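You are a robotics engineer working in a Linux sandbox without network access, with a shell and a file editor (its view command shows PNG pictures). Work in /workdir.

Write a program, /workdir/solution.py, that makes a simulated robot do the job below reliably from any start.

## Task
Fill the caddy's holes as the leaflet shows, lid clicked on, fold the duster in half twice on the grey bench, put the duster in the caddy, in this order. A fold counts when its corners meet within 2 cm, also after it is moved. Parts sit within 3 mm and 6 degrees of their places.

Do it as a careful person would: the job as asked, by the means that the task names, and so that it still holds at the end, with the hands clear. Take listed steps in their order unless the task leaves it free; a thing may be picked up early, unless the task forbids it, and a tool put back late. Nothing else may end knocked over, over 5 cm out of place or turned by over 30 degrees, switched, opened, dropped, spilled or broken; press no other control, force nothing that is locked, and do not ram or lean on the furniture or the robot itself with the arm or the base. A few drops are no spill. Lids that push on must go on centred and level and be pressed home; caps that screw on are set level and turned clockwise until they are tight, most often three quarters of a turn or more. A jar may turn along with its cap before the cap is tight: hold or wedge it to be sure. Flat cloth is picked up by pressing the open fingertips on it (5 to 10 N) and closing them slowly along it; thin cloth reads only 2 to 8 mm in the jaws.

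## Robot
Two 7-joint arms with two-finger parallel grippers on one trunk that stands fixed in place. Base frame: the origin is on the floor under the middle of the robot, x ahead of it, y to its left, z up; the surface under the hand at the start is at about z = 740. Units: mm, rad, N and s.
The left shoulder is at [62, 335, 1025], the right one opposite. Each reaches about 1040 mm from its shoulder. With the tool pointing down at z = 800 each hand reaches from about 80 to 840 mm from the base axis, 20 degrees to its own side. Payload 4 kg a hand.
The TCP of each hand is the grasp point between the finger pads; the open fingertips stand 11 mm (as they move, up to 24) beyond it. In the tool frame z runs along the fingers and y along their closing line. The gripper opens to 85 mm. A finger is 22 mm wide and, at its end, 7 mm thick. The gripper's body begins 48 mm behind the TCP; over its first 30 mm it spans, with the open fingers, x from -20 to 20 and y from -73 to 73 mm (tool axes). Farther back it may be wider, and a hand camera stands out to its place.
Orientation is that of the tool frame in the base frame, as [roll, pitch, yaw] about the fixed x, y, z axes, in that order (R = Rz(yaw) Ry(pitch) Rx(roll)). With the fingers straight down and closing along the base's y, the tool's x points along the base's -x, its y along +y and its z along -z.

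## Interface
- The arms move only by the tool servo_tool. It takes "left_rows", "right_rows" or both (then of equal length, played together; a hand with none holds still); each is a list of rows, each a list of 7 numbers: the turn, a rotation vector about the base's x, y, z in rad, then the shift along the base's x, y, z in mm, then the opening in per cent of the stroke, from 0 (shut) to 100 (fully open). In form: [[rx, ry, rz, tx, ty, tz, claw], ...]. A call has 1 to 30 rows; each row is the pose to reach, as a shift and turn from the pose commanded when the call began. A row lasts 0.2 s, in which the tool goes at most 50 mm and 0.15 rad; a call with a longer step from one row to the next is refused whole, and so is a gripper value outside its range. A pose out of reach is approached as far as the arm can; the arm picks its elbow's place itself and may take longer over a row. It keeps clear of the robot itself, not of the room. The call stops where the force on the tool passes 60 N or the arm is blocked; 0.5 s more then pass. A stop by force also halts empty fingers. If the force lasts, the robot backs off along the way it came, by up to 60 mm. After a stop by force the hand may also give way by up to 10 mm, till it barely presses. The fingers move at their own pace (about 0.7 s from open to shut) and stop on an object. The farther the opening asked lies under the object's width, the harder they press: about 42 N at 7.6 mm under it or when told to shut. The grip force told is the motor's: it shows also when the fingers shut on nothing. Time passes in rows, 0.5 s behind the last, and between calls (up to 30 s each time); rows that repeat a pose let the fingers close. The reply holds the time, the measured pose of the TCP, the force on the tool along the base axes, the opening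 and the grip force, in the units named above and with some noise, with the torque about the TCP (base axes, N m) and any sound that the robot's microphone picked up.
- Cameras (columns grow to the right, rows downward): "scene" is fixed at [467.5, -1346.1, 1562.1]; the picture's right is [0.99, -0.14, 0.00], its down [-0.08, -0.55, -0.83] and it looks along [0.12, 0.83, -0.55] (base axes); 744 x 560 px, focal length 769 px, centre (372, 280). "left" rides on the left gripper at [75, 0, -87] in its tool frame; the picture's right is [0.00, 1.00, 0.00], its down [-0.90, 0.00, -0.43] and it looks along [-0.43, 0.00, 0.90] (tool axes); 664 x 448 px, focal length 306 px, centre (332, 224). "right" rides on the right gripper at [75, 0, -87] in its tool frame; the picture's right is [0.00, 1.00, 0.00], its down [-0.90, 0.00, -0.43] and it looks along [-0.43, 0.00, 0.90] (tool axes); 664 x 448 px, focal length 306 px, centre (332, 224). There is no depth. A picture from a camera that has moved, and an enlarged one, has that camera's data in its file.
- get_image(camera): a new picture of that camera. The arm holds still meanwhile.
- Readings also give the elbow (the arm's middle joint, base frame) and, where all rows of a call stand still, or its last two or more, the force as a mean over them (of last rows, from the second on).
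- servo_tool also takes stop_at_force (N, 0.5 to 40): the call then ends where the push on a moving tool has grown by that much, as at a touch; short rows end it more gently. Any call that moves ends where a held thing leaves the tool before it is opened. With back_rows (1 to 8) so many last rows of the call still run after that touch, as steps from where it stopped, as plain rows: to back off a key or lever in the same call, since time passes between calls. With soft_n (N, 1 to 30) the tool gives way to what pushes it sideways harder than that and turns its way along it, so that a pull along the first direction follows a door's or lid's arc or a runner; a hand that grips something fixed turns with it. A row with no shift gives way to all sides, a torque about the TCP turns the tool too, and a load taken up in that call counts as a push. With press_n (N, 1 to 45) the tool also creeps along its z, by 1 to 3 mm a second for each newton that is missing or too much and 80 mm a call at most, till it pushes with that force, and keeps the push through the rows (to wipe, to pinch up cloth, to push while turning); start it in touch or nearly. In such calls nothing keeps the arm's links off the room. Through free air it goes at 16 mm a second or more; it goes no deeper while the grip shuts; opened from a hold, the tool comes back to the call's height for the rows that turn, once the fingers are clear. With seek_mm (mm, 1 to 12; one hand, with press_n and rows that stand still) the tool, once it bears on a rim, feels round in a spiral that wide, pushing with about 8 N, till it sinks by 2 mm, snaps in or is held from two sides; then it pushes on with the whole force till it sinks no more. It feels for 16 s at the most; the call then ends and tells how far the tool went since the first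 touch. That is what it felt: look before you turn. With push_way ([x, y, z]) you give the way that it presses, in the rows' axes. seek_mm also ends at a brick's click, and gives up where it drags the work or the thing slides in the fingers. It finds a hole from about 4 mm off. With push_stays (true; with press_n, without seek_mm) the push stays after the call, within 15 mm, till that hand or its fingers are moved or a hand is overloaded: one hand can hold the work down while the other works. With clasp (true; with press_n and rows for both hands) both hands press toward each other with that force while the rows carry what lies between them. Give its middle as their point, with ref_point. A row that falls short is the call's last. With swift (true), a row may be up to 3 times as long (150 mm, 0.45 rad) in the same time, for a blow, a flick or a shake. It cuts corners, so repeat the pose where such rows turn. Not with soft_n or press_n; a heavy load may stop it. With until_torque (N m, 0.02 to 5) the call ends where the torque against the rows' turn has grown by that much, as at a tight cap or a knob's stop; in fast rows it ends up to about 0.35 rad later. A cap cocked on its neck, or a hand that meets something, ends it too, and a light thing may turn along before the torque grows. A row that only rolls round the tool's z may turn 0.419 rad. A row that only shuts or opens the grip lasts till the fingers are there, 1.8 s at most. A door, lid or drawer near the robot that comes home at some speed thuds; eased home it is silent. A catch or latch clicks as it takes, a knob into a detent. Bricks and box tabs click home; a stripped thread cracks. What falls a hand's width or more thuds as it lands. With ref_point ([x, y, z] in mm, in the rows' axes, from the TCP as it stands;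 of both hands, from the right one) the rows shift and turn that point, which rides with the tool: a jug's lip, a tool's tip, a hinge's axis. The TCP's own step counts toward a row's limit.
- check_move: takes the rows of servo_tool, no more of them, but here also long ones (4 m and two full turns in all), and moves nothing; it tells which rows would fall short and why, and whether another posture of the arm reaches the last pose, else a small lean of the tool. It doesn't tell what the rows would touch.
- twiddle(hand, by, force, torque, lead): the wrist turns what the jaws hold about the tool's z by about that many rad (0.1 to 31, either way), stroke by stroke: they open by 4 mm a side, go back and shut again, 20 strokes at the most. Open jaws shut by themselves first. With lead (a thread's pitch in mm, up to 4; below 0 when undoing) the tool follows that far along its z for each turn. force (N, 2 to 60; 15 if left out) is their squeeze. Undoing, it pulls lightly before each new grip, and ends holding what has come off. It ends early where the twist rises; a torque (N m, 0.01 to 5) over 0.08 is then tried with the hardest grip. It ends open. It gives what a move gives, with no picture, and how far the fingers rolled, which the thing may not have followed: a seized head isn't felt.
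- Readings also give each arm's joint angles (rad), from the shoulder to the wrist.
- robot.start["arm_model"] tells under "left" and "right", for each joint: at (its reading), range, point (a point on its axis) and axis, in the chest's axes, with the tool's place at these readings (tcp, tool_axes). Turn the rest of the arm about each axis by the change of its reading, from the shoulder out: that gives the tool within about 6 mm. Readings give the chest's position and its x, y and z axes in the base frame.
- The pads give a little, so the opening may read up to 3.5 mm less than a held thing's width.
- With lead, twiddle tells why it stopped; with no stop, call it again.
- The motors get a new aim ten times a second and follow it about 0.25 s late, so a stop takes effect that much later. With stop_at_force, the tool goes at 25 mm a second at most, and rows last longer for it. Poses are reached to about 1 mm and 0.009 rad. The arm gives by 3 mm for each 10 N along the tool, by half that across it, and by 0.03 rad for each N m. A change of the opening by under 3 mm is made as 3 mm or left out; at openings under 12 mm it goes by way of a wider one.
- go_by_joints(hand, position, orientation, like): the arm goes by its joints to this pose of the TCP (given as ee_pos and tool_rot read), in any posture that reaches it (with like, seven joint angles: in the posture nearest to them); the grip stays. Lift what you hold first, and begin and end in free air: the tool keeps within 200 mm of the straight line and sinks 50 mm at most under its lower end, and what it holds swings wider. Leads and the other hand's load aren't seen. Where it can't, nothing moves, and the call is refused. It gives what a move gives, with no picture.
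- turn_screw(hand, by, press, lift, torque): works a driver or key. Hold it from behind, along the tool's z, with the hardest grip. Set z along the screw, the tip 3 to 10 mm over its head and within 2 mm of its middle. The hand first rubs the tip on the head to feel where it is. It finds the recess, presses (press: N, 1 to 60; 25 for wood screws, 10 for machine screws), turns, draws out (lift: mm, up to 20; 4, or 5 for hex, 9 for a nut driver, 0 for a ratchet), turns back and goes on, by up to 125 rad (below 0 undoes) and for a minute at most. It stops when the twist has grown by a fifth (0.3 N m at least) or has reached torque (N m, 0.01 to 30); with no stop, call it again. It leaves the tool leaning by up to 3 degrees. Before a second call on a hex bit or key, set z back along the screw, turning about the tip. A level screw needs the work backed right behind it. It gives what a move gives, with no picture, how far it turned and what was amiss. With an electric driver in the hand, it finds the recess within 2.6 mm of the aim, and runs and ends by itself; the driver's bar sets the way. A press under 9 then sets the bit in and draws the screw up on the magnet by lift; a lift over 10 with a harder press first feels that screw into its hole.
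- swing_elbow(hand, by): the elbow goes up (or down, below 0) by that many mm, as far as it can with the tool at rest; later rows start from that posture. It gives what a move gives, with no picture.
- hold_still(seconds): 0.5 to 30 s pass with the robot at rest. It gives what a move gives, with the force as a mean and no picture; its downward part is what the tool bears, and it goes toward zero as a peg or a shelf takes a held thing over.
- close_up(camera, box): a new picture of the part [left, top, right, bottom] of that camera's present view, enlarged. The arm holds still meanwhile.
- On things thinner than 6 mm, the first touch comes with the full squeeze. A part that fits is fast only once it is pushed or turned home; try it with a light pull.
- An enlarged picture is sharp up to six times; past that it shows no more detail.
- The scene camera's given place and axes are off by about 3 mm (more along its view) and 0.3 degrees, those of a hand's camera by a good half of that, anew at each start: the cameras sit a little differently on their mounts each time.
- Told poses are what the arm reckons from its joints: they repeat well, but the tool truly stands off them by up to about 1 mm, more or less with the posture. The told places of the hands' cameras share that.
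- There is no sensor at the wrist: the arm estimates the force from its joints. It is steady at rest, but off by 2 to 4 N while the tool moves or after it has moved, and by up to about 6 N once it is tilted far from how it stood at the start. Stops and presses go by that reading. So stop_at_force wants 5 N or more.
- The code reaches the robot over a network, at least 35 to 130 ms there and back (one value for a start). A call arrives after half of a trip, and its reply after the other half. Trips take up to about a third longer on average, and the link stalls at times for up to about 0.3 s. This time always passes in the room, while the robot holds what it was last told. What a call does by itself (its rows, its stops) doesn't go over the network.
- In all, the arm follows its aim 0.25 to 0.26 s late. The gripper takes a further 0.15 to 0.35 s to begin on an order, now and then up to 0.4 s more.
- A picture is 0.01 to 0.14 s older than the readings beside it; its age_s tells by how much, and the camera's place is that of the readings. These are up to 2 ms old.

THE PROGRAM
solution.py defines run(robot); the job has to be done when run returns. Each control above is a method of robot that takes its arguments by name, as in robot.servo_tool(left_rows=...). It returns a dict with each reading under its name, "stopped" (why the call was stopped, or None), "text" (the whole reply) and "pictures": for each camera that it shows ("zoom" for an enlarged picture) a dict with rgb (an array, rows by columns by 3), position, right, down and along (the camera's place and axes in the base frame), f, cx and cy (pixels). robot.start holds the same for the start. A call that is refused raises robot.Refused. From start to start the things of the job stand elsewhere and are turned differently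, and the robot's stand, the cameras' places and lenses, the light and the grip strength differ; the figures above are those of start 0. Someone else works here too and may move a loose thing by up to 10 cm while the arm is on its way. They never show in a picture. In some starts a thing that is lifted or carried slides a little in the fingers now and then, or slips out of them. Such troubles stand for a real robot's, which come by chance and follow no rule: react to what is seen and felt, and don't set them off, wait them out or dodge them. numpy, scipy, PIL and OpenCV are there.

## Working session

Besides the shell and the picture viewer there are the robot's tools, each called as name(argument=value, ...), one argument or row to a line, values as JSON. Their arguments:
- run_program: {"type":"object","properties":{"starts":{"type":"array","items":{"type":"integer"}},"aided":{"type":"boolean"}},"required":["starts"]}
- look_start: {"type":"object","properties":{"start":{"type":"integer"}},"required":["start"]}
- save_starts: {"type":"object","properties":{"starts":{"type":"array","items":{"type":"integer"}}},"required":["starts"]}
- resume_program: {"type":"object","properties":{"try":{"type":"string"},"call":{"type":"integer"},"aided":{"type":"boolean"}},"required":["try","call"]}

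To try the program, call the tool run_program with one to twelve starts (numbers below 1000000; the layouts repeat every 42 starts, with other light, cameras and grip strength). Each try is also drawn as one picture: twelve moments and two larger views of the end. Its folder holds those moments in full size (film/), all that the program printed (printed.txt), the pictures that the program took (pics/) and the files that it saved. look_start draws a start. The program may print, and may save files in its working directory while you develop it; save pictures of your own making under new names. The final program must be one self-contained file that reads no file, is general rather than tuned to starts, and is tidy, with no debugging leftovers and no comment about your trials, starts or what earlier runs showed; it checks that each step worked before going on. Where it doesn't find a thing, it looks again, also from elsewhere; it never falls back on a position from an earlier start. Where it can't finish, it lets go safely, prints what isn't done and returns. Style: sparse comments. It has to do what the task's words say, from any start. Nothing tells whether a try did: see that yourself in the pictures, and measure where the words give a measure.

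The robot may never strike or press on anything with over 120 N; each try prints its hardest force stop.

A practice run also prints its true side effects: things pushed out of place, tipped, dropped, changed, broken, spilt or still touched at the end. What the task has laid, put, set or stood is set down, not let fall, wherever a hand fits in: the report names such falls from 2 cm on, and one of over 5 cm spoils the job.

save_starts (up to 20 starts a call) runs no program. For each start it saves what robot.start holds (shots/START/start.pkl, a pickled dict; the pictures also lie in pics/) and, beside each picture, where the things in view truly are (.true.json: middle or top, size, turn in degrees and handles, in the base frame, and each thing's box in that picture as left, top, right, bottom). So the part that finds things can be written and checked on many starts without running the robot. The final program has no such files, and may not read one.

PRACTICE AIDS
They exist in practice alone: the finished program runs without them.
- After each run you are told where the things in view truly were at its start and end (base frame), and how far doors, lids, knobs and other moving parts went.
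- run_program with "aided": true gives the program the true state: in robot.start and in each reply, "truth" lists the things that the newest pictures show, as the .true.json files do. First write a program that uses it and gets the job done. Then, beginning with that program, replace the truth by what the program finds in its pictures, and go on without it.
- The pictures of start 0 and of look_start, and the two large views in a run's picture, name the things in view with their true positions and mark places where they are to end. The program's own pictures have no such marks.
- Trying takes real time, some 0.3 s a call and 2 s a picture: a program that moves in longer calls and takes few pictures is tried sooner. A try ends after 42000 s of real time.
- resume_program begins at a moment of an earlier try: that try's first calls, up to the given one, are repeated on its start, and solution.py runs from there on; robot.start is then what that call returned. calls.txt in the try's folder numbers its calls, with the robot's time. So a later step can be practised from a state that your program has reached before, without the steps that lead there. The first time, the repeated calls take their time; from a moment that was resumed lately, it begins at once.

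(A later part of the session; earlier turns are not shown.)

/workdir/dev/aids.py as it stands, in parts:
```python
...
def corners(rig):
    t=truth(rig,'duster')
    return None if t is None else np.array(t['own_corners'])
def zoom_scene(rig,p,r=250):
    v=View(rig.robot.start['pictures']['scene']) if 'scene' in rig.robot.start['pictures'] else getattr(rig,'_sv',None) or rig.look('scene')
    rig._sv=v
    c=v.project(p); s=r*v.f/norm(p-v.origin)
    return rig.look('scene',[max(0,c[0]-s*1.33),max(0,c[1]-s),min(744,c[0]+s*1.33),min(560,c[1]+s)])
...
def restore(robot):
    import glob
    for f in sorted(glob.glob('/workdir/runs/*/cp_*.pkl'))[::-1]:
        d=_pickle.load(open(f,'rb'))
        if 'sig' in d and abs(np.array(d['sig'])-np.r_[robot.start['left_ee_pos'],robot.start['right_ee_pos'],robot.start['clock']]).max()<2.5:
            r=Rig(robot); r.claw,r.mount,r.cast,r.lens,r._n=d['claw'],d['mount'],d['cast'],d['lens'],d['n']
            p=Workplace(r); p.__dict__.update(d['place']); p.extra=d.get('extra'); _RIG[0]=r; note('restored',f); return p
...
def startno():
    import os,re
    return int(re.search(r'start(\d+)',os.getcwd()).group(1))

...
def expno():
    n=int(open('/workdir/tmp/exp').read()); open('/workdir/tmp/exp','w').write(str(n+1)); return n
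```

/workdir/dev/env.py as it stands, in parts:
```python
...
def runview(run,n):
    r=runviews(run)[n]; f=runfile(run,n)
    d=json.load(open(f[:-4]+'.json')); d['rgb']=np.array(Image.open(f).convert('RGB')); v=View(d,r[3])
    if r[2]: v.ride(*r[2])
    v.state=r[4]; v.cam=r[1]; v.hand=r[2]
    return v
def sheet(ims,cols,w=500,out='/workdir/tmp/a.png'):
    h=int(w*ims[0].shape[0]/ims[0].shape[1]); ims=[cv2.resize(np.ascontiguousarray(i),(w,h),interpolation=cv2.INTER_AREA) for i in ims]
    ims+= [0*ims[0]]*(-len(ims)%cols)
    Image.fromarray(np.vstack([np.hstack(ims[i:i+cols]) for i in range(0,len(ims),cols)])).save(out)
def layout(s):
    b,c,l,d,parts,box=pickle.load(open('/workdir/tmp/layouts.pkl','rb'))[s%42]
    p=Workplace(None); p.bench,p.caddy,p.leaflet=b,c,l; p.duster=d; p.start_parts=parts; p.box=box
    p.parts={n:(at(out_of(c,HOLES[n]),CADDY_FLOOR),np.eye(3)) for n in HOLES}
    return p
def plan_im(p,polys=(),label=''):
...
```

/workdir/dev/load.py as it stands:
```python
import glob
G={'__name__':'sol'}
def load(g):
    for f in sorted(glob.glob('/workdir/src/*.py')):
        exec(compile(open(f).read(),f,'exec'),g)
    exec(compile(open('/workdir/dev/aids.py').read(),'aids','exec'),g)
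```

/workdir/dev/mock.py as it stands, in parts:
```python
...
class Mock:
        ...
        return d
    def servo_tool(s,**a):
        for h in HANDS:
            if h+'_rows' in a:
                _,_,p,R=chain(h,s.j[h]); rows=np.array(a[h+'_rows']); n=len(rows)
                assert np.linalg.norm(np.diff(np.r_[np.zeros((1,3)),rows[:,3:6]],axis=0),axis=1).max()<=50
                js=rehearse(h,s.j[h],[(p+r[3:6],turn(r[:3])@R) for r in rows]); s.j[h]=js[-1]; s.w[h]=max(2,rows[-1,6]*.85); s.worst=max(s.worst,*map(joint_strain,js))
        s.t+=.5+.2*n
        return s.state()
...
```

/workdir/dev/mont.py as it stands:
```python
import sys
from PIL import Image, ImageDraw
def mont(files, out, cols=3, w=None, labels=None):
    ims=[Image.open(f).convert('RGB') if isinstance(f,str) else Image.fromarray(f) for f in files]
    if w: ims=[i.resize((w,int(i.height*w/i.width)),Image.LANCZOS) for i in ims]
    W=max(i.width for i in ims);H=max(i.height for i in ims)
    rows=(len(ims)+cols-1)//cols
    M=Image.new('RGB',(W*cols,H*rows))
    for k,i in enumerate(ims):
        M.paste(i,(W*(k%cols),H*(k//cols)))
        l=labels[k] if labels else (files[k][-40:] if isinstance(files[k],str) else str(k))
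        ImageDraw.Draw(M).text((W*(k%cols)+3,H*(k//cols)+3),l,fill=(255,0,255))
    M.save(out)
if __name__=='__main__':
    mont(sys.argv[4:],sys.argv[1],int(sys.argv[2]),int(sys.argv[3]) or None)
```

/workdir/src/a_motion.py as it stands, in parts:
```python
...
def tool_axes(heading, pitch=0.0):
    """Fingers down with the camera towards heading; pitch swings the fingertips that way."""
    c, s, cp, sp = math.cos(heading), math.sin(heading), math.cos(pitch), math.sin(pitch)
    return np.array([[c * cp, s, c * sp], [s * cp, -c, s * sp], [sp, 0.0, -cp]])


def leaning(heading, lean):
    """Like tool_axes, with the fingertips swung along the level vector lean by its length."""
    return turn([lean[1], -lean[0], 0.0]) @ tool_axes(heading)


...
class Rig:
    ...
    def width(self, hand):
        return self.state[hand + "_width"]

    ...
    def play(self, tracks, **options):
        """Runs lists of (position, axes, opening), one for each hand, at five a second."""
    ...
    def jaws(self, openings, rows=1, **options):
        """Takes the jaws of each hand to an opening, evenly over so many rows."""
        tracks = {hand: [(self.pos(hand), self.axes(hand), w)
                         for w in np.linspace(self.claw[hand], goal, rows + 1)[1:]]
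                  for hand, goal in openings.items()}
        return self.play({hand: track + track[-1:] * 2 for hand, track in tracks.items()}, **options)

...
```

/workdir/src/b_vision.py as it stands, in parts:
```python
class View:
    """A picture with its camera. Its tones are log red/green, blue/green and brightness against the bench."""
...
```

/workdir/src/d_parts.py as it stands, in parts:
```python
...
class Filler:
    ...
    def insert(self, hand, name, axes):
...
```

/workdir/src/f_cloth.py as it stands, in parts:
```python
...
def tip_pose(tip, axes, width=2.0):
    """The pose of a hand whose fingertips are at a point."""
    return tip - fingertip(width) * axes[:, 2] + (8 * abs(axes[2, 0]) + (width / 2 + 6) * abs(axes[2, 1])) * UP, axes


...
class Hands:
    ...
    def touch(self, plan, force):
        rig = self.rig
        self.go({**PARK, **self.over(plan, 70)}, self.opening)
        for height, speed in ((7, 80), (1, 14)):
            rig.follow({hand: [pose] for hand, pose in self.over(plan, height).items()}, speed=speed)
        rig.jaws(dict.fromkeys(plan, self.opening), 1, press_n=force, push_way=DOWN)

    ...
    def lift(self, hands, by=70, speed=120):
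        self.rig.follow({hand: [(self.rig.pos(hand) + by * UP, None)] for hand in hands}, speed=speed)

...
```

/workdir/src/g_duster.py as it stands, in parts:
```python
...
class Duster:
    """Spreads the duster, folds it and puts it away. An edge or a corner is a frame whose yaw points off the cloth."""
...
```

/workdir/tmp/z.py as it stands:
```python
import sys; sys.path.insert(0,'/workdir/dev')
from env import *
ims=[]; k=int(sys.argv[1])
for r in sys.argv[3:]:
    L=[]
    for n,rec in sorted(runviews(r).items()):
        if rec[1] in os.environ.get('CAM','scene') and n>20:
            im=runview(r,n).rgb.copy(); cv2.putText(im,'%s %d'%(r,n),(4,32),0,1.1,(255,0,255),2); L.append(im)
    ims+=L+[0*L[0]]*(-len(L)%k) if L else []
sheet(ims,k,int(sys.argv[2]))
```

View /workdir/tmp/a.png

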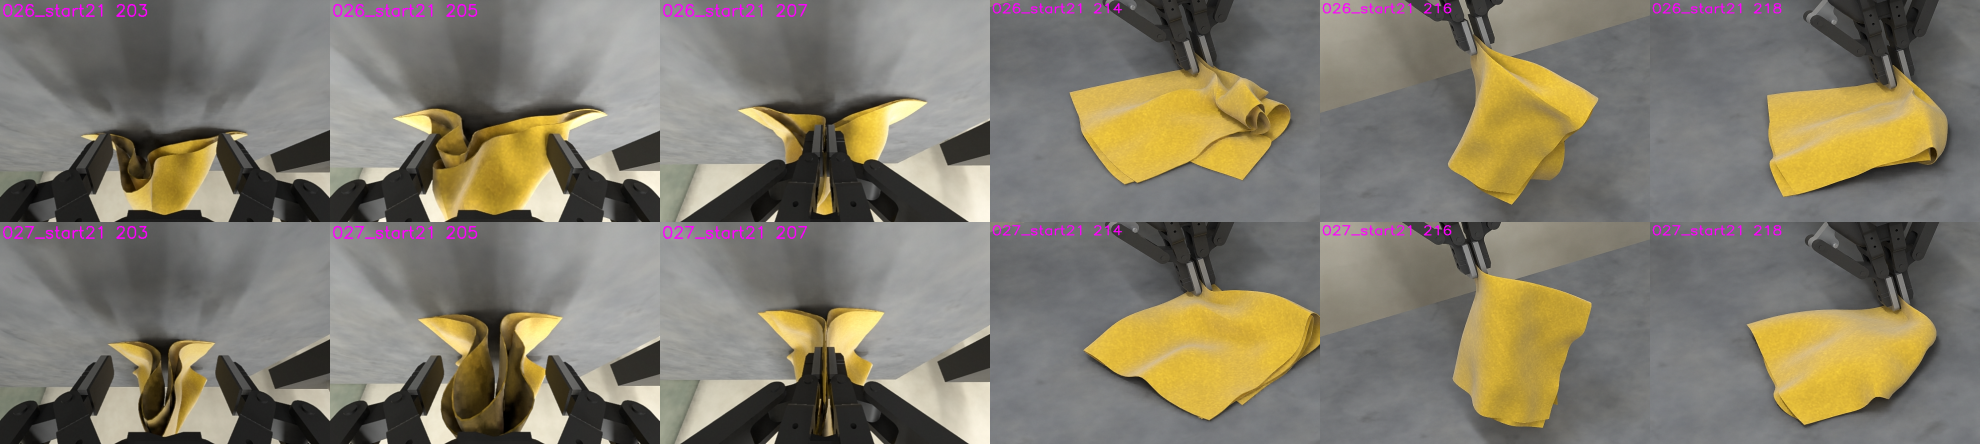

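```bash
cd /workdir; for r in 021 022 023; do echo == $r; sed -n '7,$p' runs/${r}_start21/solution.py; cat runs/${r}_start21/printed.txt; done
```

```text
== 021
    spot=at(edge+(opening/2-depth)*way(out),out+math.pi/2)
    _,plan=h.plan({hand:spot},{hand:spot})
    spot,axes=plan[hand]
    axes=turn(at(tilt*across(way(out)),0))@axes
    plan={hand:(spot,axes)}
    h.touch(plan,force)
    for w in (opening/2,0):
        h.stroke({hand:-opening/4*way(out)},w,6,press_n=force,push_way=DOWN)
        zoom_scene(rig,at(edge-20*way(out),755),45)
    w=rig.width(hand)
    h.lift(plan,35,50); zoom_scene(rig,at(edge-20*way(out),770),55)
    print(depth,opening,tilt,w,rig.width(hand))
    h.lift(plan,-31,50); rig.jaws({hand:25},2); h.lift(plan); zoom_scene(rig,at(edge-20*way(out),755),70)
def run(robot):
    place=restore(robot); d=Duster(place); d.middle,line=place.extra
    a=line[2]+math.pi/2; a+=math.pi*(math.cos(a)<0)
    scoop(d,'left',line[:2]-156*way(a)+[0,-50],a+math.pi,32,44,0.04)
    scoop(d,'left',line[:2]+156*way(a)+[0,-50],a,47,60,0.08)
32 44 0.04 2.3 2.3
47 60 0.08 2.1 2.1
== 022
    rig._sv=View(__import__('pickle').load(open('/workdir/shots/21/start.pkl','rb'))['pictures']['scene'])
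    Z=lambda r=100:zoom_scene(rig,at(line,770),r)
    e=expno()
    def pinch(u,v,opening,force,rows):
        h.opening=opening
        spot=at(out_of(line,(u,v)),line[2]); _,plan=h.plan({'left':spot},{'left':spot})
        h.touch(plan,force); rig.jaws({'left':0},rows,press_n=force,push_way=DOWN); return plan
    if e==0:
        plan=pinch(60,0,84,8,12); Z(); print(rig.width('left'),corners(rig).astype(int).tolist())
        for k in (30,30,40):
            h.lift(plan,k,50); Z(); print(rig.width('left'),corners(rig).astype(int).tolist())
    else:
        for v,f,rows in ((0,30,12),(-90,3,26),(90,16,2)):
            plan=pinch(-54,v,66,f,rows); w=rig.width('left'); h.lift(plan,25,50); Z(); print(f,w,rig.width('left'))
            h.lift(plan,-23,50); h.stroke({'left':np.zeros(2)},66,8,press_n=5,push_way=DOWN); h.lift(plan)
        Z()
3.6 [[387, 98, 742], [668, 118, 741], [672, 123, 741], [388, 97, 741]]
3.6 [[392, 100, 742], [662, 121, 741], [667, 127, 741], [392, 99, 741]]
3.6 [[407, 104, 742], [650, 126, 741], [655, 131, 741], [408, 103, 741]]
3.6 [[448, 103, 742], [619, 135, 741], [624, 140, 741], [447, 106, 741]]
== 023
    rig._sv=View(__import__('pickle').load(open('/workdir/shots/21/start.pkl','rb'))['pictures']['scene'])
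    Z=lambda r=100:zoom_scene(rig,at(line,770),r)
    e=expno()
    def pinch(u,v,opening,force,rows):
        h.opening=opening
        spot=at(out_of(line,(u,v)),line[2]); _,plan=h.plan({'left':spot},{'left':spot})
        h.touch(plan,force); rig.jaws({'left':0},rows,press_n=force,push_way=DOWN); return plan
    if e==0:
        plan=pinch(60,0,84,8,12); Z(); print(rig.width('left'),corners(rig).astype(int).tolist())
        for k in (30,30,40):
            h.lift(plan,k,50); Z(); print(rig.width('left'),corners(rig).astype(int).tolist())
    else:
        for v,f,rows in ((0,30,12),(-90,3,26),(90,16,2)):
            plan=pinch(-54,v,66,f,rows); w=rig.width('left'); h.lift(plan,25,50); Z(); print(f,w,rig.width('left'))
            h.lift(plan,-23,50); h.stroke({'left':np.zeros(2)},66,8,press_n=5,push_way=DOWN); h.lift(plan)
        Z()
30 75.9 60.8
3 2.3 2.3
16 6.0 2.1
```

```bash
cd /workdir && python3 tmp/z.py 4 480 021_start21
```

```text
(no output)
```

View /workdir/tmp/a.png

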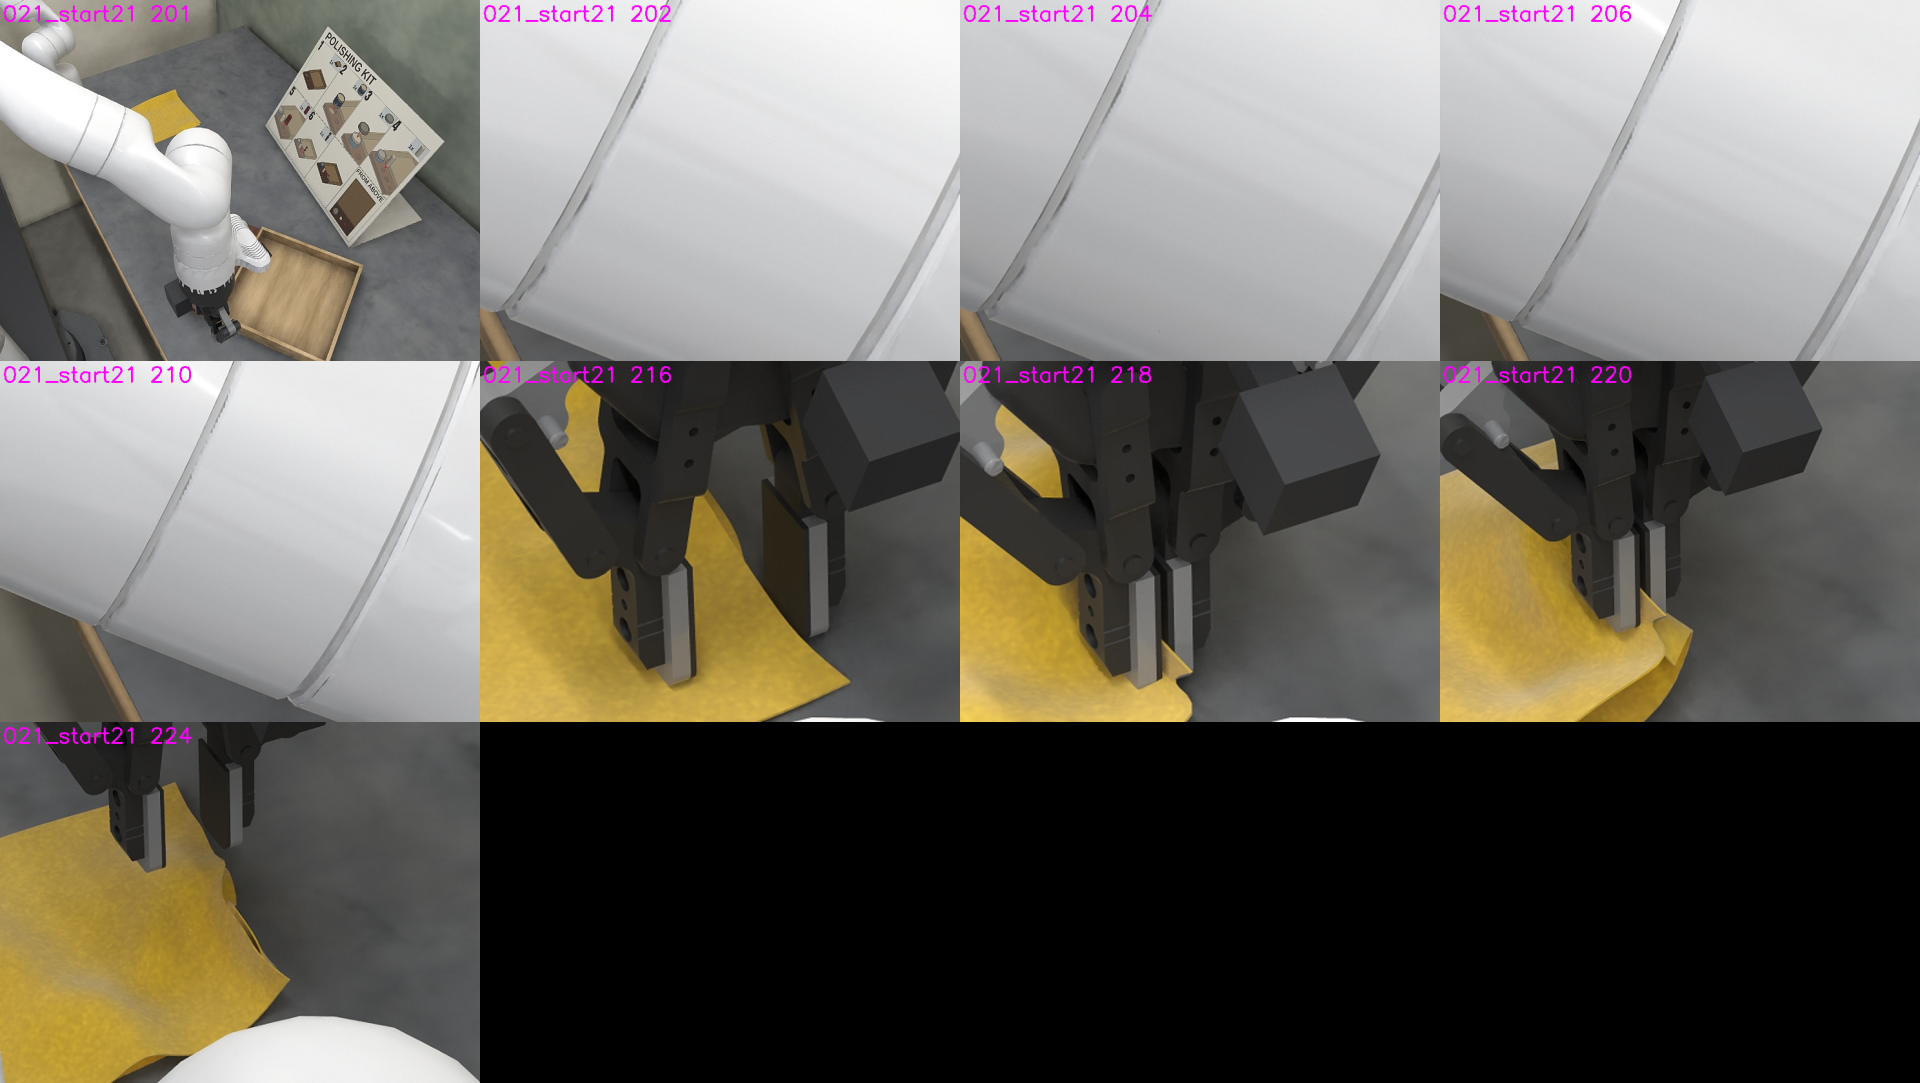

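```bash
cd /workdir && sed -e 's/ J\[[^]]*\]//g' -e 's/servo_tool//' -e "s/'push_way[^}]*//" runs/021_start21/trace.txt | grep -v close_up | cut -c1-250; python3 - <<'E'
import sys; sys.path.insert(0,'dev')
from env import *
sheet([runview('021_start21',n).rgb[200:,100:600] for n in (218,220,224)],3,620)
E
```

```text
196 t359.1 (613s)  {'left_rows': 18, 'right_rows': 18} l [372.2 104.9 832.4] hd-90 lean[2. 0.] w44.7 F[1.1 1.6 0.7] r [ 385.1 -510.4  950.5] hd0 lean[-0. -0.] w43.9 F[ 1.1  0.7 -0.3]  C[[364, 80, 742], [675, 79, 741], [680, 84, 741], [366, 80, 741]] 
197 t360.6 (614s)  {'left_rows': 4} l [371.2 106.4 770.7] hd-90 lean[2. 0.] w44.7 F[-0.9  0.7 -0.5]  C[[364, 80, 742], [675, 79, 741], [680, 84, 741], [366, 80, 741]] 
198 t361.8 (616s)  {'left_rows': 3} l [373.  105.7 764.2] hd-90 lean[ 2. -0.] w44.7 F[-1.1  1.   0.8]  C[[364, 79, 742], [675, 79, 741], [680, 84, 741], [366, 80, 741]] 
199 t363.0 (619s)  {'left_rows': 3, 'press_n': 8, } l [372.8 105.7 762.7] hd-90 lean[ 2. -0.] w45.2 F[-0.7  0.9  7.9]  C[[364, 79, 742], [675, 79, 741], [680, 84, 741], [366, 80, 741]] 
200 t365.1 (627s)  {'left_rows': 7, 'press_n': 8, } l [383.2 105.1 765.3] hd-90 lean[ 3. -0.] w22.1 F[-1.4  0.5  6.8]  C[[378, 95, 761], [673, 78, 741], [679, 84, 741], [372, 78, 740]] 
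201 t365.1 (628s) get_image {'camera': 'scene'}  
203 t367.4 (639s)  {'left_rows': 7, 'press_n': 8, } l [393.5 105.  765.5] hd-90 lean[ 2. -0.] w2.3 F[-1.8  1.   8.7]  C[[394, 93, 765], [671, 77, 741], [678, 84, 741], [379, 86, 741]] 
205 t369.0 (645s)  {'left_rows': 4} l [394.9 105.6 797.6] hd-90 lean[ 2. -0.] w2.3 F[ 0.5  0.6 -0.4]  C[[396, 93, 797], [670, 77, 741], [678, 84, 742], [373, 78, 741]] 
207 t371.1 (653s)  {'left_rows': 4} l [394.8 106.2 766.4] hd-90 lean[ 2. -0.] w2.1 F[-1.1 -0.5  2.1]  C[[395, 94, 766], [670, 77, 741], [678, 84, 742], [373, 74, 741]] 
208 t373.3 (660s)  {'left_rows': 4} l [394.7 106.2 766.4] hd-90 lean[ 2. -0.] w25.2 F[-1.1 -1.1  0.7]  C[[394, 89, 780], [670, 77, 741], [678, 84, 742], [372, 73, 741]] 
209 t374.5 (663s)  {'left_rows': 3} l [394.5 105.3 836.5] hd-90 lean[ 3. -0.] w25.2 F[0.8 1.7 0.3]  C[[365, 76, 753], [670, 77, 741], [678, 84, 742], [372, 73, 741]] 
211 t376.9 (665s)  {'left_rows': 8, 'right_rows': 8} l [659.6 106.4 831.3] hd-90 lean[-5.  0.] w60.1 F[ 0.5  1.8 -0.6] r [ 384.9 -510.   950.6] hd-0 lean[ 0. -0.] w60.1 F[ 1.  -0.1  0.4]  C[[365, 76, 753], [670, 77, 741], [678, 84, 742], [372, 73, 74
212 t378.4 (666s)  {'left_rows': 4} l [659.7 106.4 769.2] hd-90 lean[-4. -0.] w60.1 F[-0.7  1.1  0.1]  C[[365, 76, 753], [670, 77, 741], [678, 84, 742], [372, 73, 741]] 
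213 t379.6 (668s)  {'left_rows': 3} l [659.2 106.1 762.4] hd-90 lean[-5. -0.] w60.1 F[-0.3  0.5  0.9]  C[[365, 76, 753], [670, 77, 741], [678, 84, 742], [372, 73, 741]] 
214 t380.9 (670s)  {'left_rows': 3, 'press_n': 8, } l [660.9 106.2 760.8] hd-90 lean[-4. -0.] w60.8 F[1.7 2.4 6. ]  C[[365, 76, 753], [670, 77, 741], [678, 84, 741], [372, 73, 741]] 
215 t382.9 (676s)  {'left_rows': 7, 'press_n': 8, } l [649.1 105.9 764.6] hd-90 lean[-3.  0.] w30.4 F[5.1 1.8 6.8]  C[[365, 76, 753], [666, 77, 741], [663, 85, 741], [372, 73, 741]] 
217 t385.1 (687s)  {'left_rows': 7, 'press_n': 8, } l [631.  105.7 765.6] hd-90 lean[-4.  0.] w2.1 F[1.9 1.  6.6]  C[[364, 76, 753], [631, 83, 756], [629, 85, 741], [371, 73, 741]] 
219 t386.6 (693s)  {'left_rows': 4} l [629.2 105.7 795.2] hd-90 lean[-5.  0.] w2.1 F[ 0.3 -0.6  0.1]  C[[364, 76, 753], [629, 83, 785], [633, 88, 760], [371, 73, 741]] 
221 t388.2 (700s)  {'left_rows': 4} l [629.6 105.7 767.2] hd-90 lean[-5.  0.] w2.1 F[-0.3  1.2  6.5]  C[[364, 76, 753], [629, 83, 758], [638, 88, 741], [371, 73, 741]] 
222 t391.4 (710s)  {'left_rows': 4} l [629.4 105.6 768.1] hd-90 lean[-5.  0.] w24.7 F[0.5 0.1 0.6]  C[[364, 76, 753], [646, 85, 754], [638, 86, 743], [371, 73, 741]] 
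223 t392.6 (712s)  {'left_rows': 3} l [629.1 106.  833.9] hd-90 lean[-4.  0.] w24.7 F[ 0.3  0.5 -0.4]  C[[364, 76, 753], [651, 74, 758], [647, 87, 757], [371, 73, 741]] 
```

View /workdir/tmp/a.png

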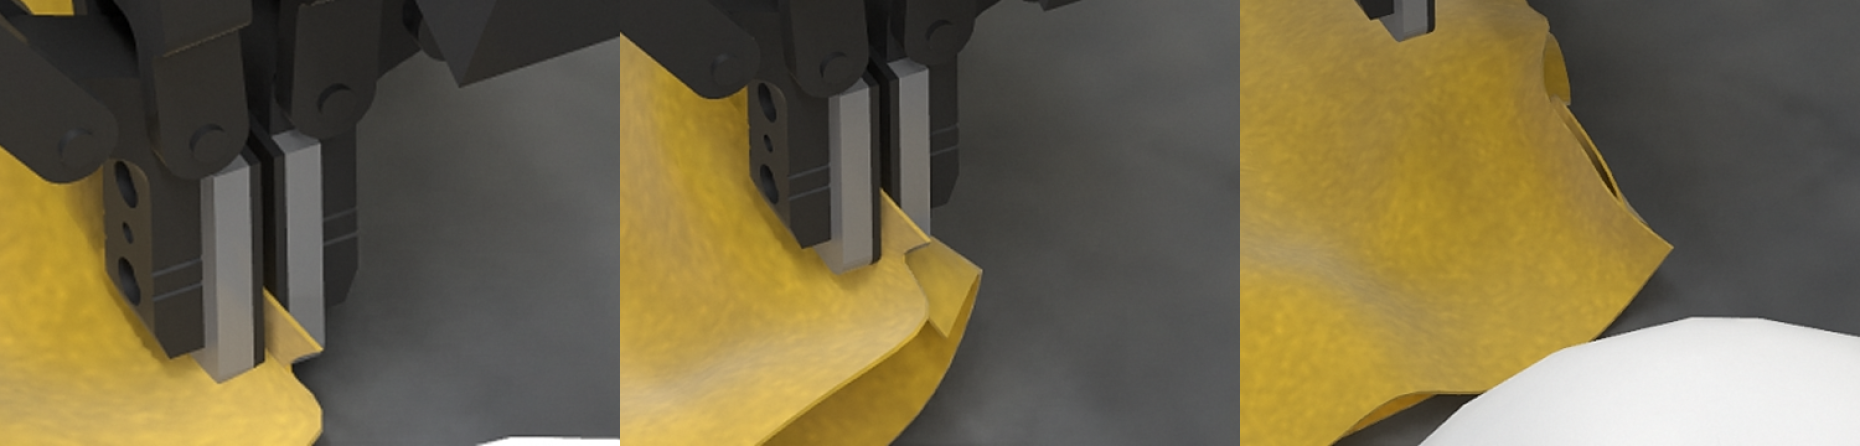

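```bash
cd /workdir && cat > tmp/head.py <<'E'
import os; os.environ['OPENBLAS_NUM_THREADS']='1'
import sys; sys.path.insert(0,'/workdir/dev')
import load; load.load(globals())
def run(robot):
    place=restore(robot); d=Duster(place); d.middle,line=place.extra; h,rig=d.hands,d.rig
    rig._sv=View(__import__('pickle').load(open('/workdir/shots/%d/start.pkl'%(startno()%42),'rb'))['pictures']['scene'])
    def P(tag): print(tag,rig.width('left'),rig.width('right'),str(corners(rig).astype(int).tolist()).replace(' ',''))
    def Z(p,r=110): zoom_scene(rig,p,r); P('z')
    def pose(xy,z,head,pitch,w=3): return tip_pose(at(xy,740+z),tool_axes(head,pitch),w)
    e=expno(); away=(np.array([170.,-760,950]),tool_axes(-0.8))
E
cat tmp/head.py - > solution.py <<'E'
    PARK['right']=away; h.opening=84
    for tip,out,pitch,depth in (((364,79),-3*math.pi/4,0.06,27),((680,79),-math.pi/4,0.2,27)):
        if out>-1: k=corners(rig); tip=(k[1:3,0].max(),k[1:3,1].min())
        spot=at(np.array(tip)-depth*way(out),out)
        plan={'left':(spot,tool_axes(out,pitch))}
        h.touch(plan,4)
        rig.jaws({'left':50},5,press_n=4,push_way=DOWN); Z(at(spot,755),50)
        rig.jaws({'left':0},7,press_n=4,push_way=DOWN); Z(at(spot,755),50)
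        h.lift(plan,50,50); Z(at(spot,780),70)
        h.lift(plan,-47,50); rig.jaws({'left':70},4); h.lift(plan); Z(at(spot,755),70)
E
```

```text
(no output)
```

resume_program(
  try="020_start21",
  call=195,
  aided=true,
)

```text
start 21: the program ran to its end; ended at 446 s after 28 calls; force stops 0; side effects: none; picture: runs/028_start21/film.png
truly, at the start (base frame, mm): wooden caddy middle [560.0, -427.0, 757.0], turned -147.0 degrees; blue polish can middle [440.0, 119.0, 761.0], turned -165.0 degrees; white lime stick middle [455.0, -145.0, 768.0], turned 70.0 degrees; red rouge bar middle [416.0, -15.0, 771.0], turned 55.0 degrees; dabbing brush middle [384.0, -122.0, 781.0], turned -94.0 degrees; can lid middle [436.0, 245.0, 745.0], turned -158.0 degrees; duster middle [651.0, 141.0, 760.0], its own corners [[682.0, 242.0, 741.0], [663.0, 145.0, 741.0], [612.0, 3.0, 741.0], [648.0, 116.0, 756.0]], 19% lying open; grey bench top [675.0, -180.0, 740.0], turned -90.0 degrees; caddy top [583.0, -462.0, 746.0], turned -147.0 degrees
truly, at the end (base frame, mm): wooden caddy middle [560.0, -427.0, 757.0], turned -147.0 degrees; blue polish can middle [561.0, -292.0, 767.0], turned 139.0 degrees; white lime stick middle [505.0, -328.0, 774.0], turned 73.0 degrees; red rouge bar middle [463.0, -357.0, 777.0], turned 33.0 degrees; dabbing brush middle [423.0, -382.0, 788.0], turned -91.0 degrees; can lid middle [561.0, -292.0, 786.0], turned -169.0 degrees; duster middle [515.0, 143.0, 743.0], its own corners [[360.0, 72.0, 741.0], [655.0, 73.0, 743.0], [663.0, 79.0, 756.0], [364.0, 72.0, 741.0]], 49% lying open; grey bench top [675.0, -180.0, 740.0], turned -90.0 degrees; caddy top [583.0, -463.0, 746.0], turned -147.0 degrees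; leaflet middle [883.0, -241.0, 873.0], turned -98.0 degrees
z 48.4 84.8 [[365,88,755],[672,77,741],[677,83,741],[368,81,744]]
z 2.3 84.8 [[369,84,755],[665,76,741],[673,81,741],[376,91,740]]
z 2.3 84.8 [[368,84,804],[653,72,741],[660,77,741],[376,92,788]]
z 70.5 84.8 [[362,87,741],[653,72,741],[660,78,741],[376,91,742]]
z 49.1 84.8 [[361,87,741],[655,79,744],[659,80,744],[375,91,742]]
z 2.3 84.8 [[358,83,743],[644,86,742],[652,80,753],[364,84,742]]
z 2.3 84.8 [[360,74,741],[645,88,790],[652,81,801],[364,74,741]]
z 70.5 84.8 [[360,72,741],[655,73,743],[663,79,756],[364,72,741]]
```

```bash
cd /workdir && python3 tmp/z.py 4 400 028_start21
```

```text
(no output)
```

View /workdir/tmp/a.png

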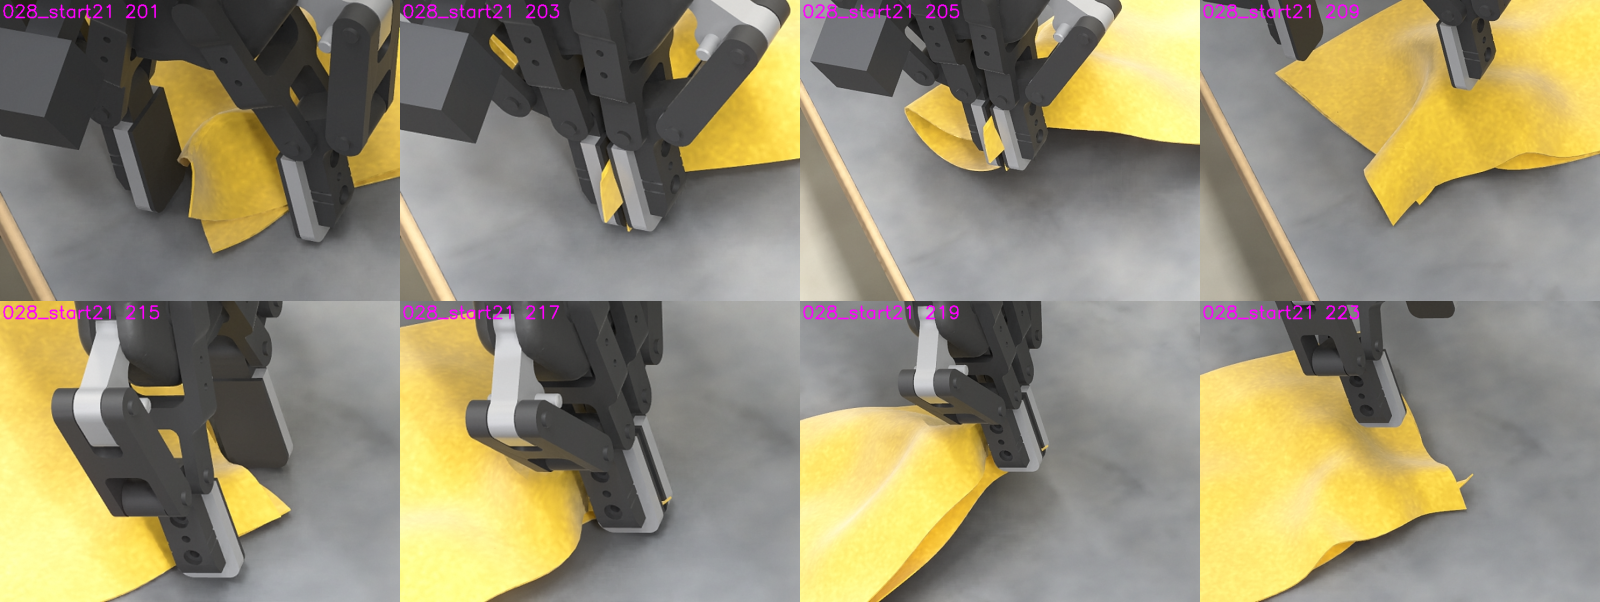

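```bash
cd /workdir
cat tmp/head.py - > solution.py <<'E'
    PARK['right']=away
    for end in (-1,1):
        k=corners(rig)[[0,3] if end<0 else [1,2]]; tip=np.array([(k[:,0]*end).max()*end,k[:,1].min()])
        if e==0:
            out=-math.pi/2+end*math.pi/4; h.opening,depth=((62,17),(50,11))[end>0]
            spot=at(tip-depth*way(out),out)
            plan={'left':(spot,tool_axes(out,0.06))}
            h.touch(plan,4)
            rig.jaws({'left':0},10,press_n=4,push_way=DOWN)
        else:
            W,phi=((30,0.08),(46,0.06))[end>0]; h.opening=W; o=np.array([end,0.])
            spot=at(tip+[0,18]+(6-W/2)*o,-math.pi/2); ax=lambda f:leaning(-math.pi/2,-f*o)
            plan={'left':(spot,ax(phi))}
            h.touch(plan,4); p=rig.pos('left')
            T=[(s,phi,W) for s in (4,8,12)]+[(12+i,phi*(1-i/3),W-2*i) for i in (1,2,3,4)]+[(12+(W-w)/2,-phi/3,w) for w in list(np.linspace(W-8,0,7)[1:])+[0,0]]
            rig.play({'left':[(p-at(s*o,0),ax(f),w) for s,f,w in T]},press_n=4,push_way=DOWN)
        Z(at(spot,755),50)
        h.lift(plan,50,50); Z(at(spot,780),60)
        h.lift(plan,-47,50); rig.jaws({'left':60},4); h.lift(plan); Z(at(spot,755),50)
E
echo 0 > tmp/exp
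```

```text
(no output)
```

resume_program(
  try="020_start21",
  call=195,
  aided=true,
)

```text
start 21: the program ran to its end; ended at 408 s after 24 calls; force stops 0; side effects: none; picture: runs/029_start21/film.png
truly, at the start (base frame, mm): wooden caddy middle [560.0, -427.0, 757.0], turned -147.0 degrees; blue polish can middle [440.0, 119.0, 761.0], turned -165.0 degrees; white lime stick middle [455.0, -145.0, 768.0], turned 70.0 degrees; red rouge bar middle [416.0, -15.0, 771.0], turned 55.0 degrees; dabbing brush middle [384.0, -122.0, 781.0], turned -94.0 degrees; can lid middle [436.0, 245.0, 745.0], turned -158.0 degrees; duster middle [651.0, 141.0, 760.0], its own corners [[682.0, 242.0, 741.0], [663.0, 145.0, 741.0], [612.0, 3.0, 741.0], [648.0, 116.0, 756.0]], 19% lying open; grey bench top [675.0, -180.0, 740.0], turned -90.0 degrees; caddy top [583.0, -462.0, 746.0], turned -147.0 degrees
truly, at the end (base frame, mm): wooden caddy middle [560.0, -427.0, 757.0], turned -147.0 degrees; blue polish can middle [561.0, -292.0, 767.0], turned 139.0 degrees; white lime stick middle [505.0, -328.0, 774.0], turned 73.0 degrees; red rouge bar middle [463.0, -357.0, 777.0], turned 33.0 degrees; dabbing brush middle [423.0, -382.0, 788.0], turned -91.0 degrees; can lid middle [561.0, -292.0, 786.0], turned -169.0 degrees; duster middle [519.0, 141.0, 742.0], its own corners [[359.0, 73.0, 745.0], [671.0, 67.0, 746.0], [668.0, 73.0, 742.0], [365.0, 71.0, 744.0]], 50% lying open; grey bench top [675.0, -180.0, 740.0], turned -90.0 degrees; caddy top [583.0, -463.0, 746.0], turned -147.0 degrees; leaflet middle [883.0, -241.0, 873.0], turned -98.0 degrees
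z 2.1 61.9 [[365,80,740],[658,70,741],[663,76,741],[367,78,742]]
z 2.1 61.9 [[365,80,789],[652,68,741],[663,76,742],[370,68,744]]
z 60.1 61.9 [[362,77,745],[652,68,741],[663,76,742],[361,72,744]]
z 1.6 49.9 [[353,76,744],[657,76,749],[657,76,747],[360,72,744]]
z 1.6 49.9 [[359,73,745],[656,75,797],[656,75,795],[365,71,744]]
z 60.8 49.9 [[359,73,745],[671,67,746],[668,73,742],[365,71,744]]
```

resume_program(
  try="020_start21",
  call=195,
  aided=true,
)

```text
start 21: the program ran to its end; ended at 396 s after 24 calls; force stops 0; side effects: none; picture: runs/030_start21/film.png
truly, at the start (base frame, mm): wooden caddy middle [560.0, -427.0, 757.0], turned -147.0 degrees; blue polish can middle [440.0, 119.0, 761.0], turned -165.0 degrees; white lime stick middle [455.0, -145.0, 768.0], turned 70.0 degrees; red rouge bar middle [416.0, -15.0, 771.0], turned 55.0 degrees; dabbing brush middle [384.0, -122.0, 781.0], turned -94.0 degrees; can lid middle [436.0, 245.0, 745.0], turned -158.0 degrees; duster middle [651.0, 141.0, 760.0], its own corners [[682.0, 242.0, 741.0], [663.0, 145.0, 741.0], [612.0, 3.0, 741.0], [648.0, 116.0, 756.0]], 19% lying open; grey bench top [675.0, -180.0, 740.0], turned -90.0 degrees; caddy top [583.0, -462.0, 746.0], turned -147.0 degrees
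truly, at the end (base frame, mm): wooden caddy middle [560.0, -427.0, 757.0], turned -147.0 degrees; blue polish can middle [561.0, -292.0, 767.0], turned 139.0 degrees; white lime stick middle [505.0, -328.0, 774.0], turned 73.0 degrees; red rouge bar middle [463.0, -357.0, 777.0], turned 33.0 degrees; dabbing brush middle [423.0, -382.0, 788.0], turned -91.0 degrees; can lid middle [561.0, -292.0, 786.0], turned -169.0 degrees; duster middle [513.0, 143.0, 743.0], its own corners [[357.0, 81.0, 755.0], [649.0, 71.0, 766.0], [641.0, 96.0, 768.0], [364.0, 74.0, 744.0]], 49% lying open; grey bench top [675.0, -180.0, 740.0], turned -90.0 degrees; caddy top [583.0, -463.0, 746.0], turned -147.0 degrees; leaflet middle [883.0, -241.0, 873.0], turned -98.0 degrees
z 1.6 29.9 [[398,88,742],[670,78,741],[678,85,742],[376,79,741]]
z 1.6 29.9 [[394,88,789],[664,76,741],[678,85,743],[368,78,742]]
z 60.3 29.9 [[358,85,757],[664,76,741],[677,85,744],[364,75,744]]
z 6.5 46.0 [[360,84,757],[626,87,770],[627,95,761],[366,74,744]]
z 2.1 46.0 [[359,81,755],[626,86,818],[626,102,810],[366,74,744]]
z 60.3 46.0 [[357,81,755],[649,71,766],[641,96,768],[364,74,744]]
```

```bash
cd /workdir && python3 tmp/z.py 6 320 029_start21 030_start21
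```

```text
(no output)
```

View /workdir/tmp/a.png

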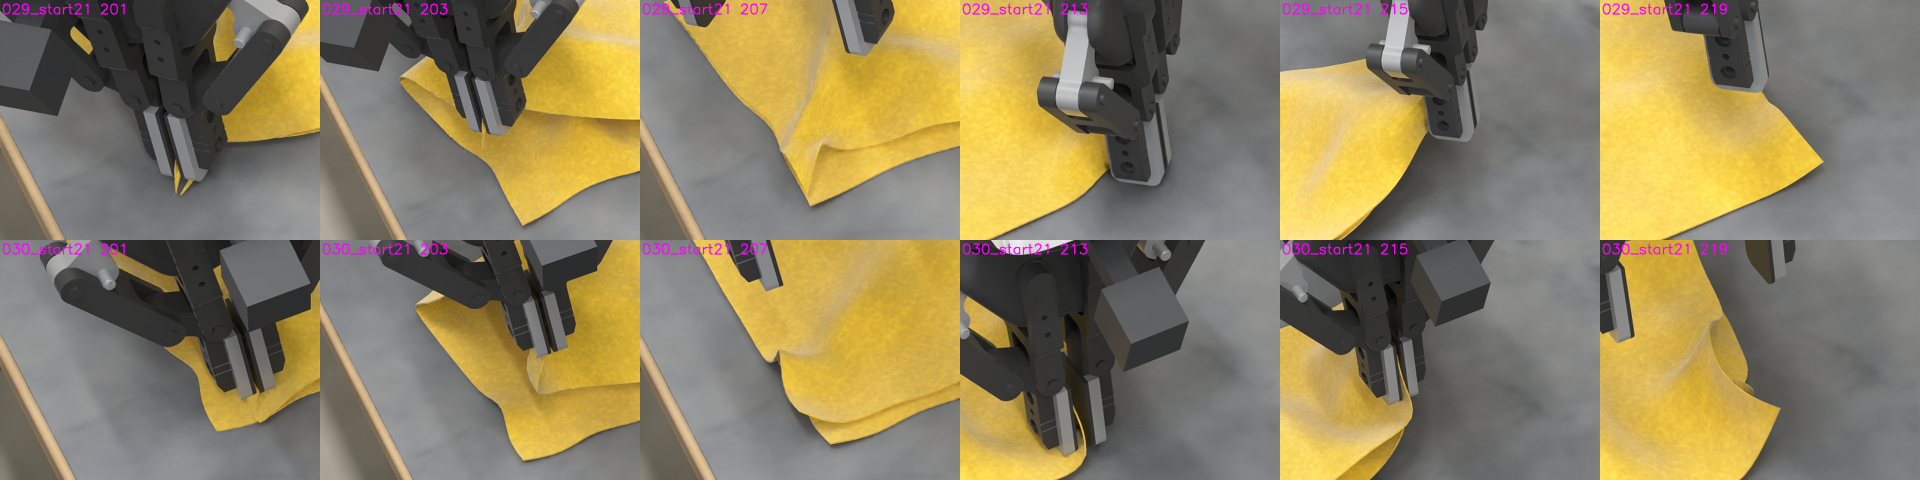

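```bash
cd /workdir; python3 - <<'E'
import sys; sys.path.insert(0,'dev')
from env import *
sheet([plan_im(layout(s),label=str(s)) for s in range(42)],7,270)
E
cat dev/mock.py tmp/m1.py
```

```text
import os; os.environ['OPENBLAS_NUM_THREADS']='1'
import sys; sys.path.insert(0,'/workdir/dev')
import env
from env import *
LOG=[]
def _note(*a): LOG.append(' '.join('%.2f'%x if isinstance(x,float) else str(x) for x in a))
env.note=_note; env.cnote=env.zoom_scene=env.tipinfo=lambda *a:None
Rig.call=env._call0
class Mock:
    class Refused(Exception): pass
    def __init__(s):
        s.j={h:plain_posture(h,*PARK[h]) for h in HANDS}; s.w={h:85. for h in HANDS}; s.t=0; s.start=s.state(); s.worst=0; s.gap=999
    def state(s):
        d={'stopped':None,'clock':s.t,'text':''}
        for h in HANDS:
            _,_,p,R=chain(h,s.j[h]); d.update({h+'_ee_pos':p,h+'_tool_rot':Rotation.from_matrix(R).as_euler('xyz'),h+'_width':s.w[h],h+'_ft_force':[0,0,0],h+'_joint angles':s.j[h]})
        u=unit(d['right_ee_pos']-d['left_ee_pos']); d['left_ft_force']=3*u; d['right_ft_force']=-3*u
        return d
    def servo_tool(s,**a):
        for h in HANDS:
            if h+'_rows' in a:
                _,_,p,R=chain(h,s.j[h]); rows=np.array(a[h+'_rows']); n=len(rows)
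                assert np.linalg.norm(np.diff(np.r_[np.zeros((1,3)),rows[:,3:6]],axis=0),axis=1).max()<=50
                js=rehearse(h,s.j[h],[(p+r[3:6],turn(r[:3])@R) for r in rows]); s.j[h]=js[-1]; s.w[h]=max(2,rows[-1,6]*.85); s.worst=max(s.worst,*map(joint_strain,js))
        s.t+=.5+.2*n
        return s.state()
    def swing_elbow(s,hand,by): s.j[hand]=plain_posture(hand,*chain(hand,s.j[hand])[2:]); return s.state()
    def go_by_joints(s,hand,like,**k): s.j[hand]=np.array(like); return s.state()
def outline_of(poly):
    o=Outline.__new__(Outline); P=np.array(list(poly)+[poly[0]],float)[:,:2]
    if cv2.contourArea(P.astype(np.float32),True)<0: P=P[::-1]
    run=np.r_[0,np.cumsum(np.linalg.norm(np.diff(P,axis=0),axis=1))]
    o.points=np.stack([np.interp(np.arange(0,run[-1],2),run,a) for a in P.T],1)
    m=cv2.moments(o.points.astype(np.float32)); o.area=m['m00']; o.middle=np.array([m['m10'],m['m01']])/o.area; o.whole=True
    def tip(i):
        (_,b,_),(_,a,_)=o.arm(i,-4,-44),o.arm(i,4,44); ang=(bearing(b)-bearing(a))%(2*math.pi)
        return Tip(o.points[i],bearing(-a-b),ang,1+2*abs(ang-math.pi/2),i)
    o.tip=tip
    return o
def rect(f,a,b): return out_of(f,[(a,b),(-a,b),(-a,-b),(a,-b)])
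def setup(s):
    p=layout(s); p.rig=Rig(Mock()); p.heap=np.array(p.box)[:,:2]; d=Duster(p); p.heap=np.zeros((0,2)); LOG.clear(); return p,d
import sys; sys.path.insert(0,'/workdir/dev')
from mock import *
import time
def one(s):
    t0=time.time(); p,d=setup(s); stage='fold1'; out=''
    tr=d.trail
    def trail(plan,start,goal,*a): d.goal=goal; return tr(plan,start,goal,*a)
    d.trail=trail
    try:
        d.look=lambda z=0:outline_of(rect(at(d.middle,d.goal[2]),78,156)); d.middle=d.square[:2]
        line,_=d.fold(d.square,HALF); stage='fold2'; out+=str(line)
        d.look=lambda z=0:outline_of(rect(at(d.middle,d.goal[2]),78,78))
        line,_=d.fold(line+[0,0,math.pi/2],HALF/2); stage='stow'; out+=str(line)
        d.stow(line); stage='ok'
    except Failed as e: stage+=' '+str(e)+' '+' | '.join(l for l in LOG if 'FAULT' in l)
    return '%d %s %s %s w%.1f %.0fs'%(s,d.square,out,stage,p.rig.robot.worst,time.time()-t0)
if __name__=='__main__':
    import multiprocessing as mp
    for r in mp.Pool(2).imap(one,[int(a) for a in sys.argv[1:]] or range(42)): print(r[:230])
```

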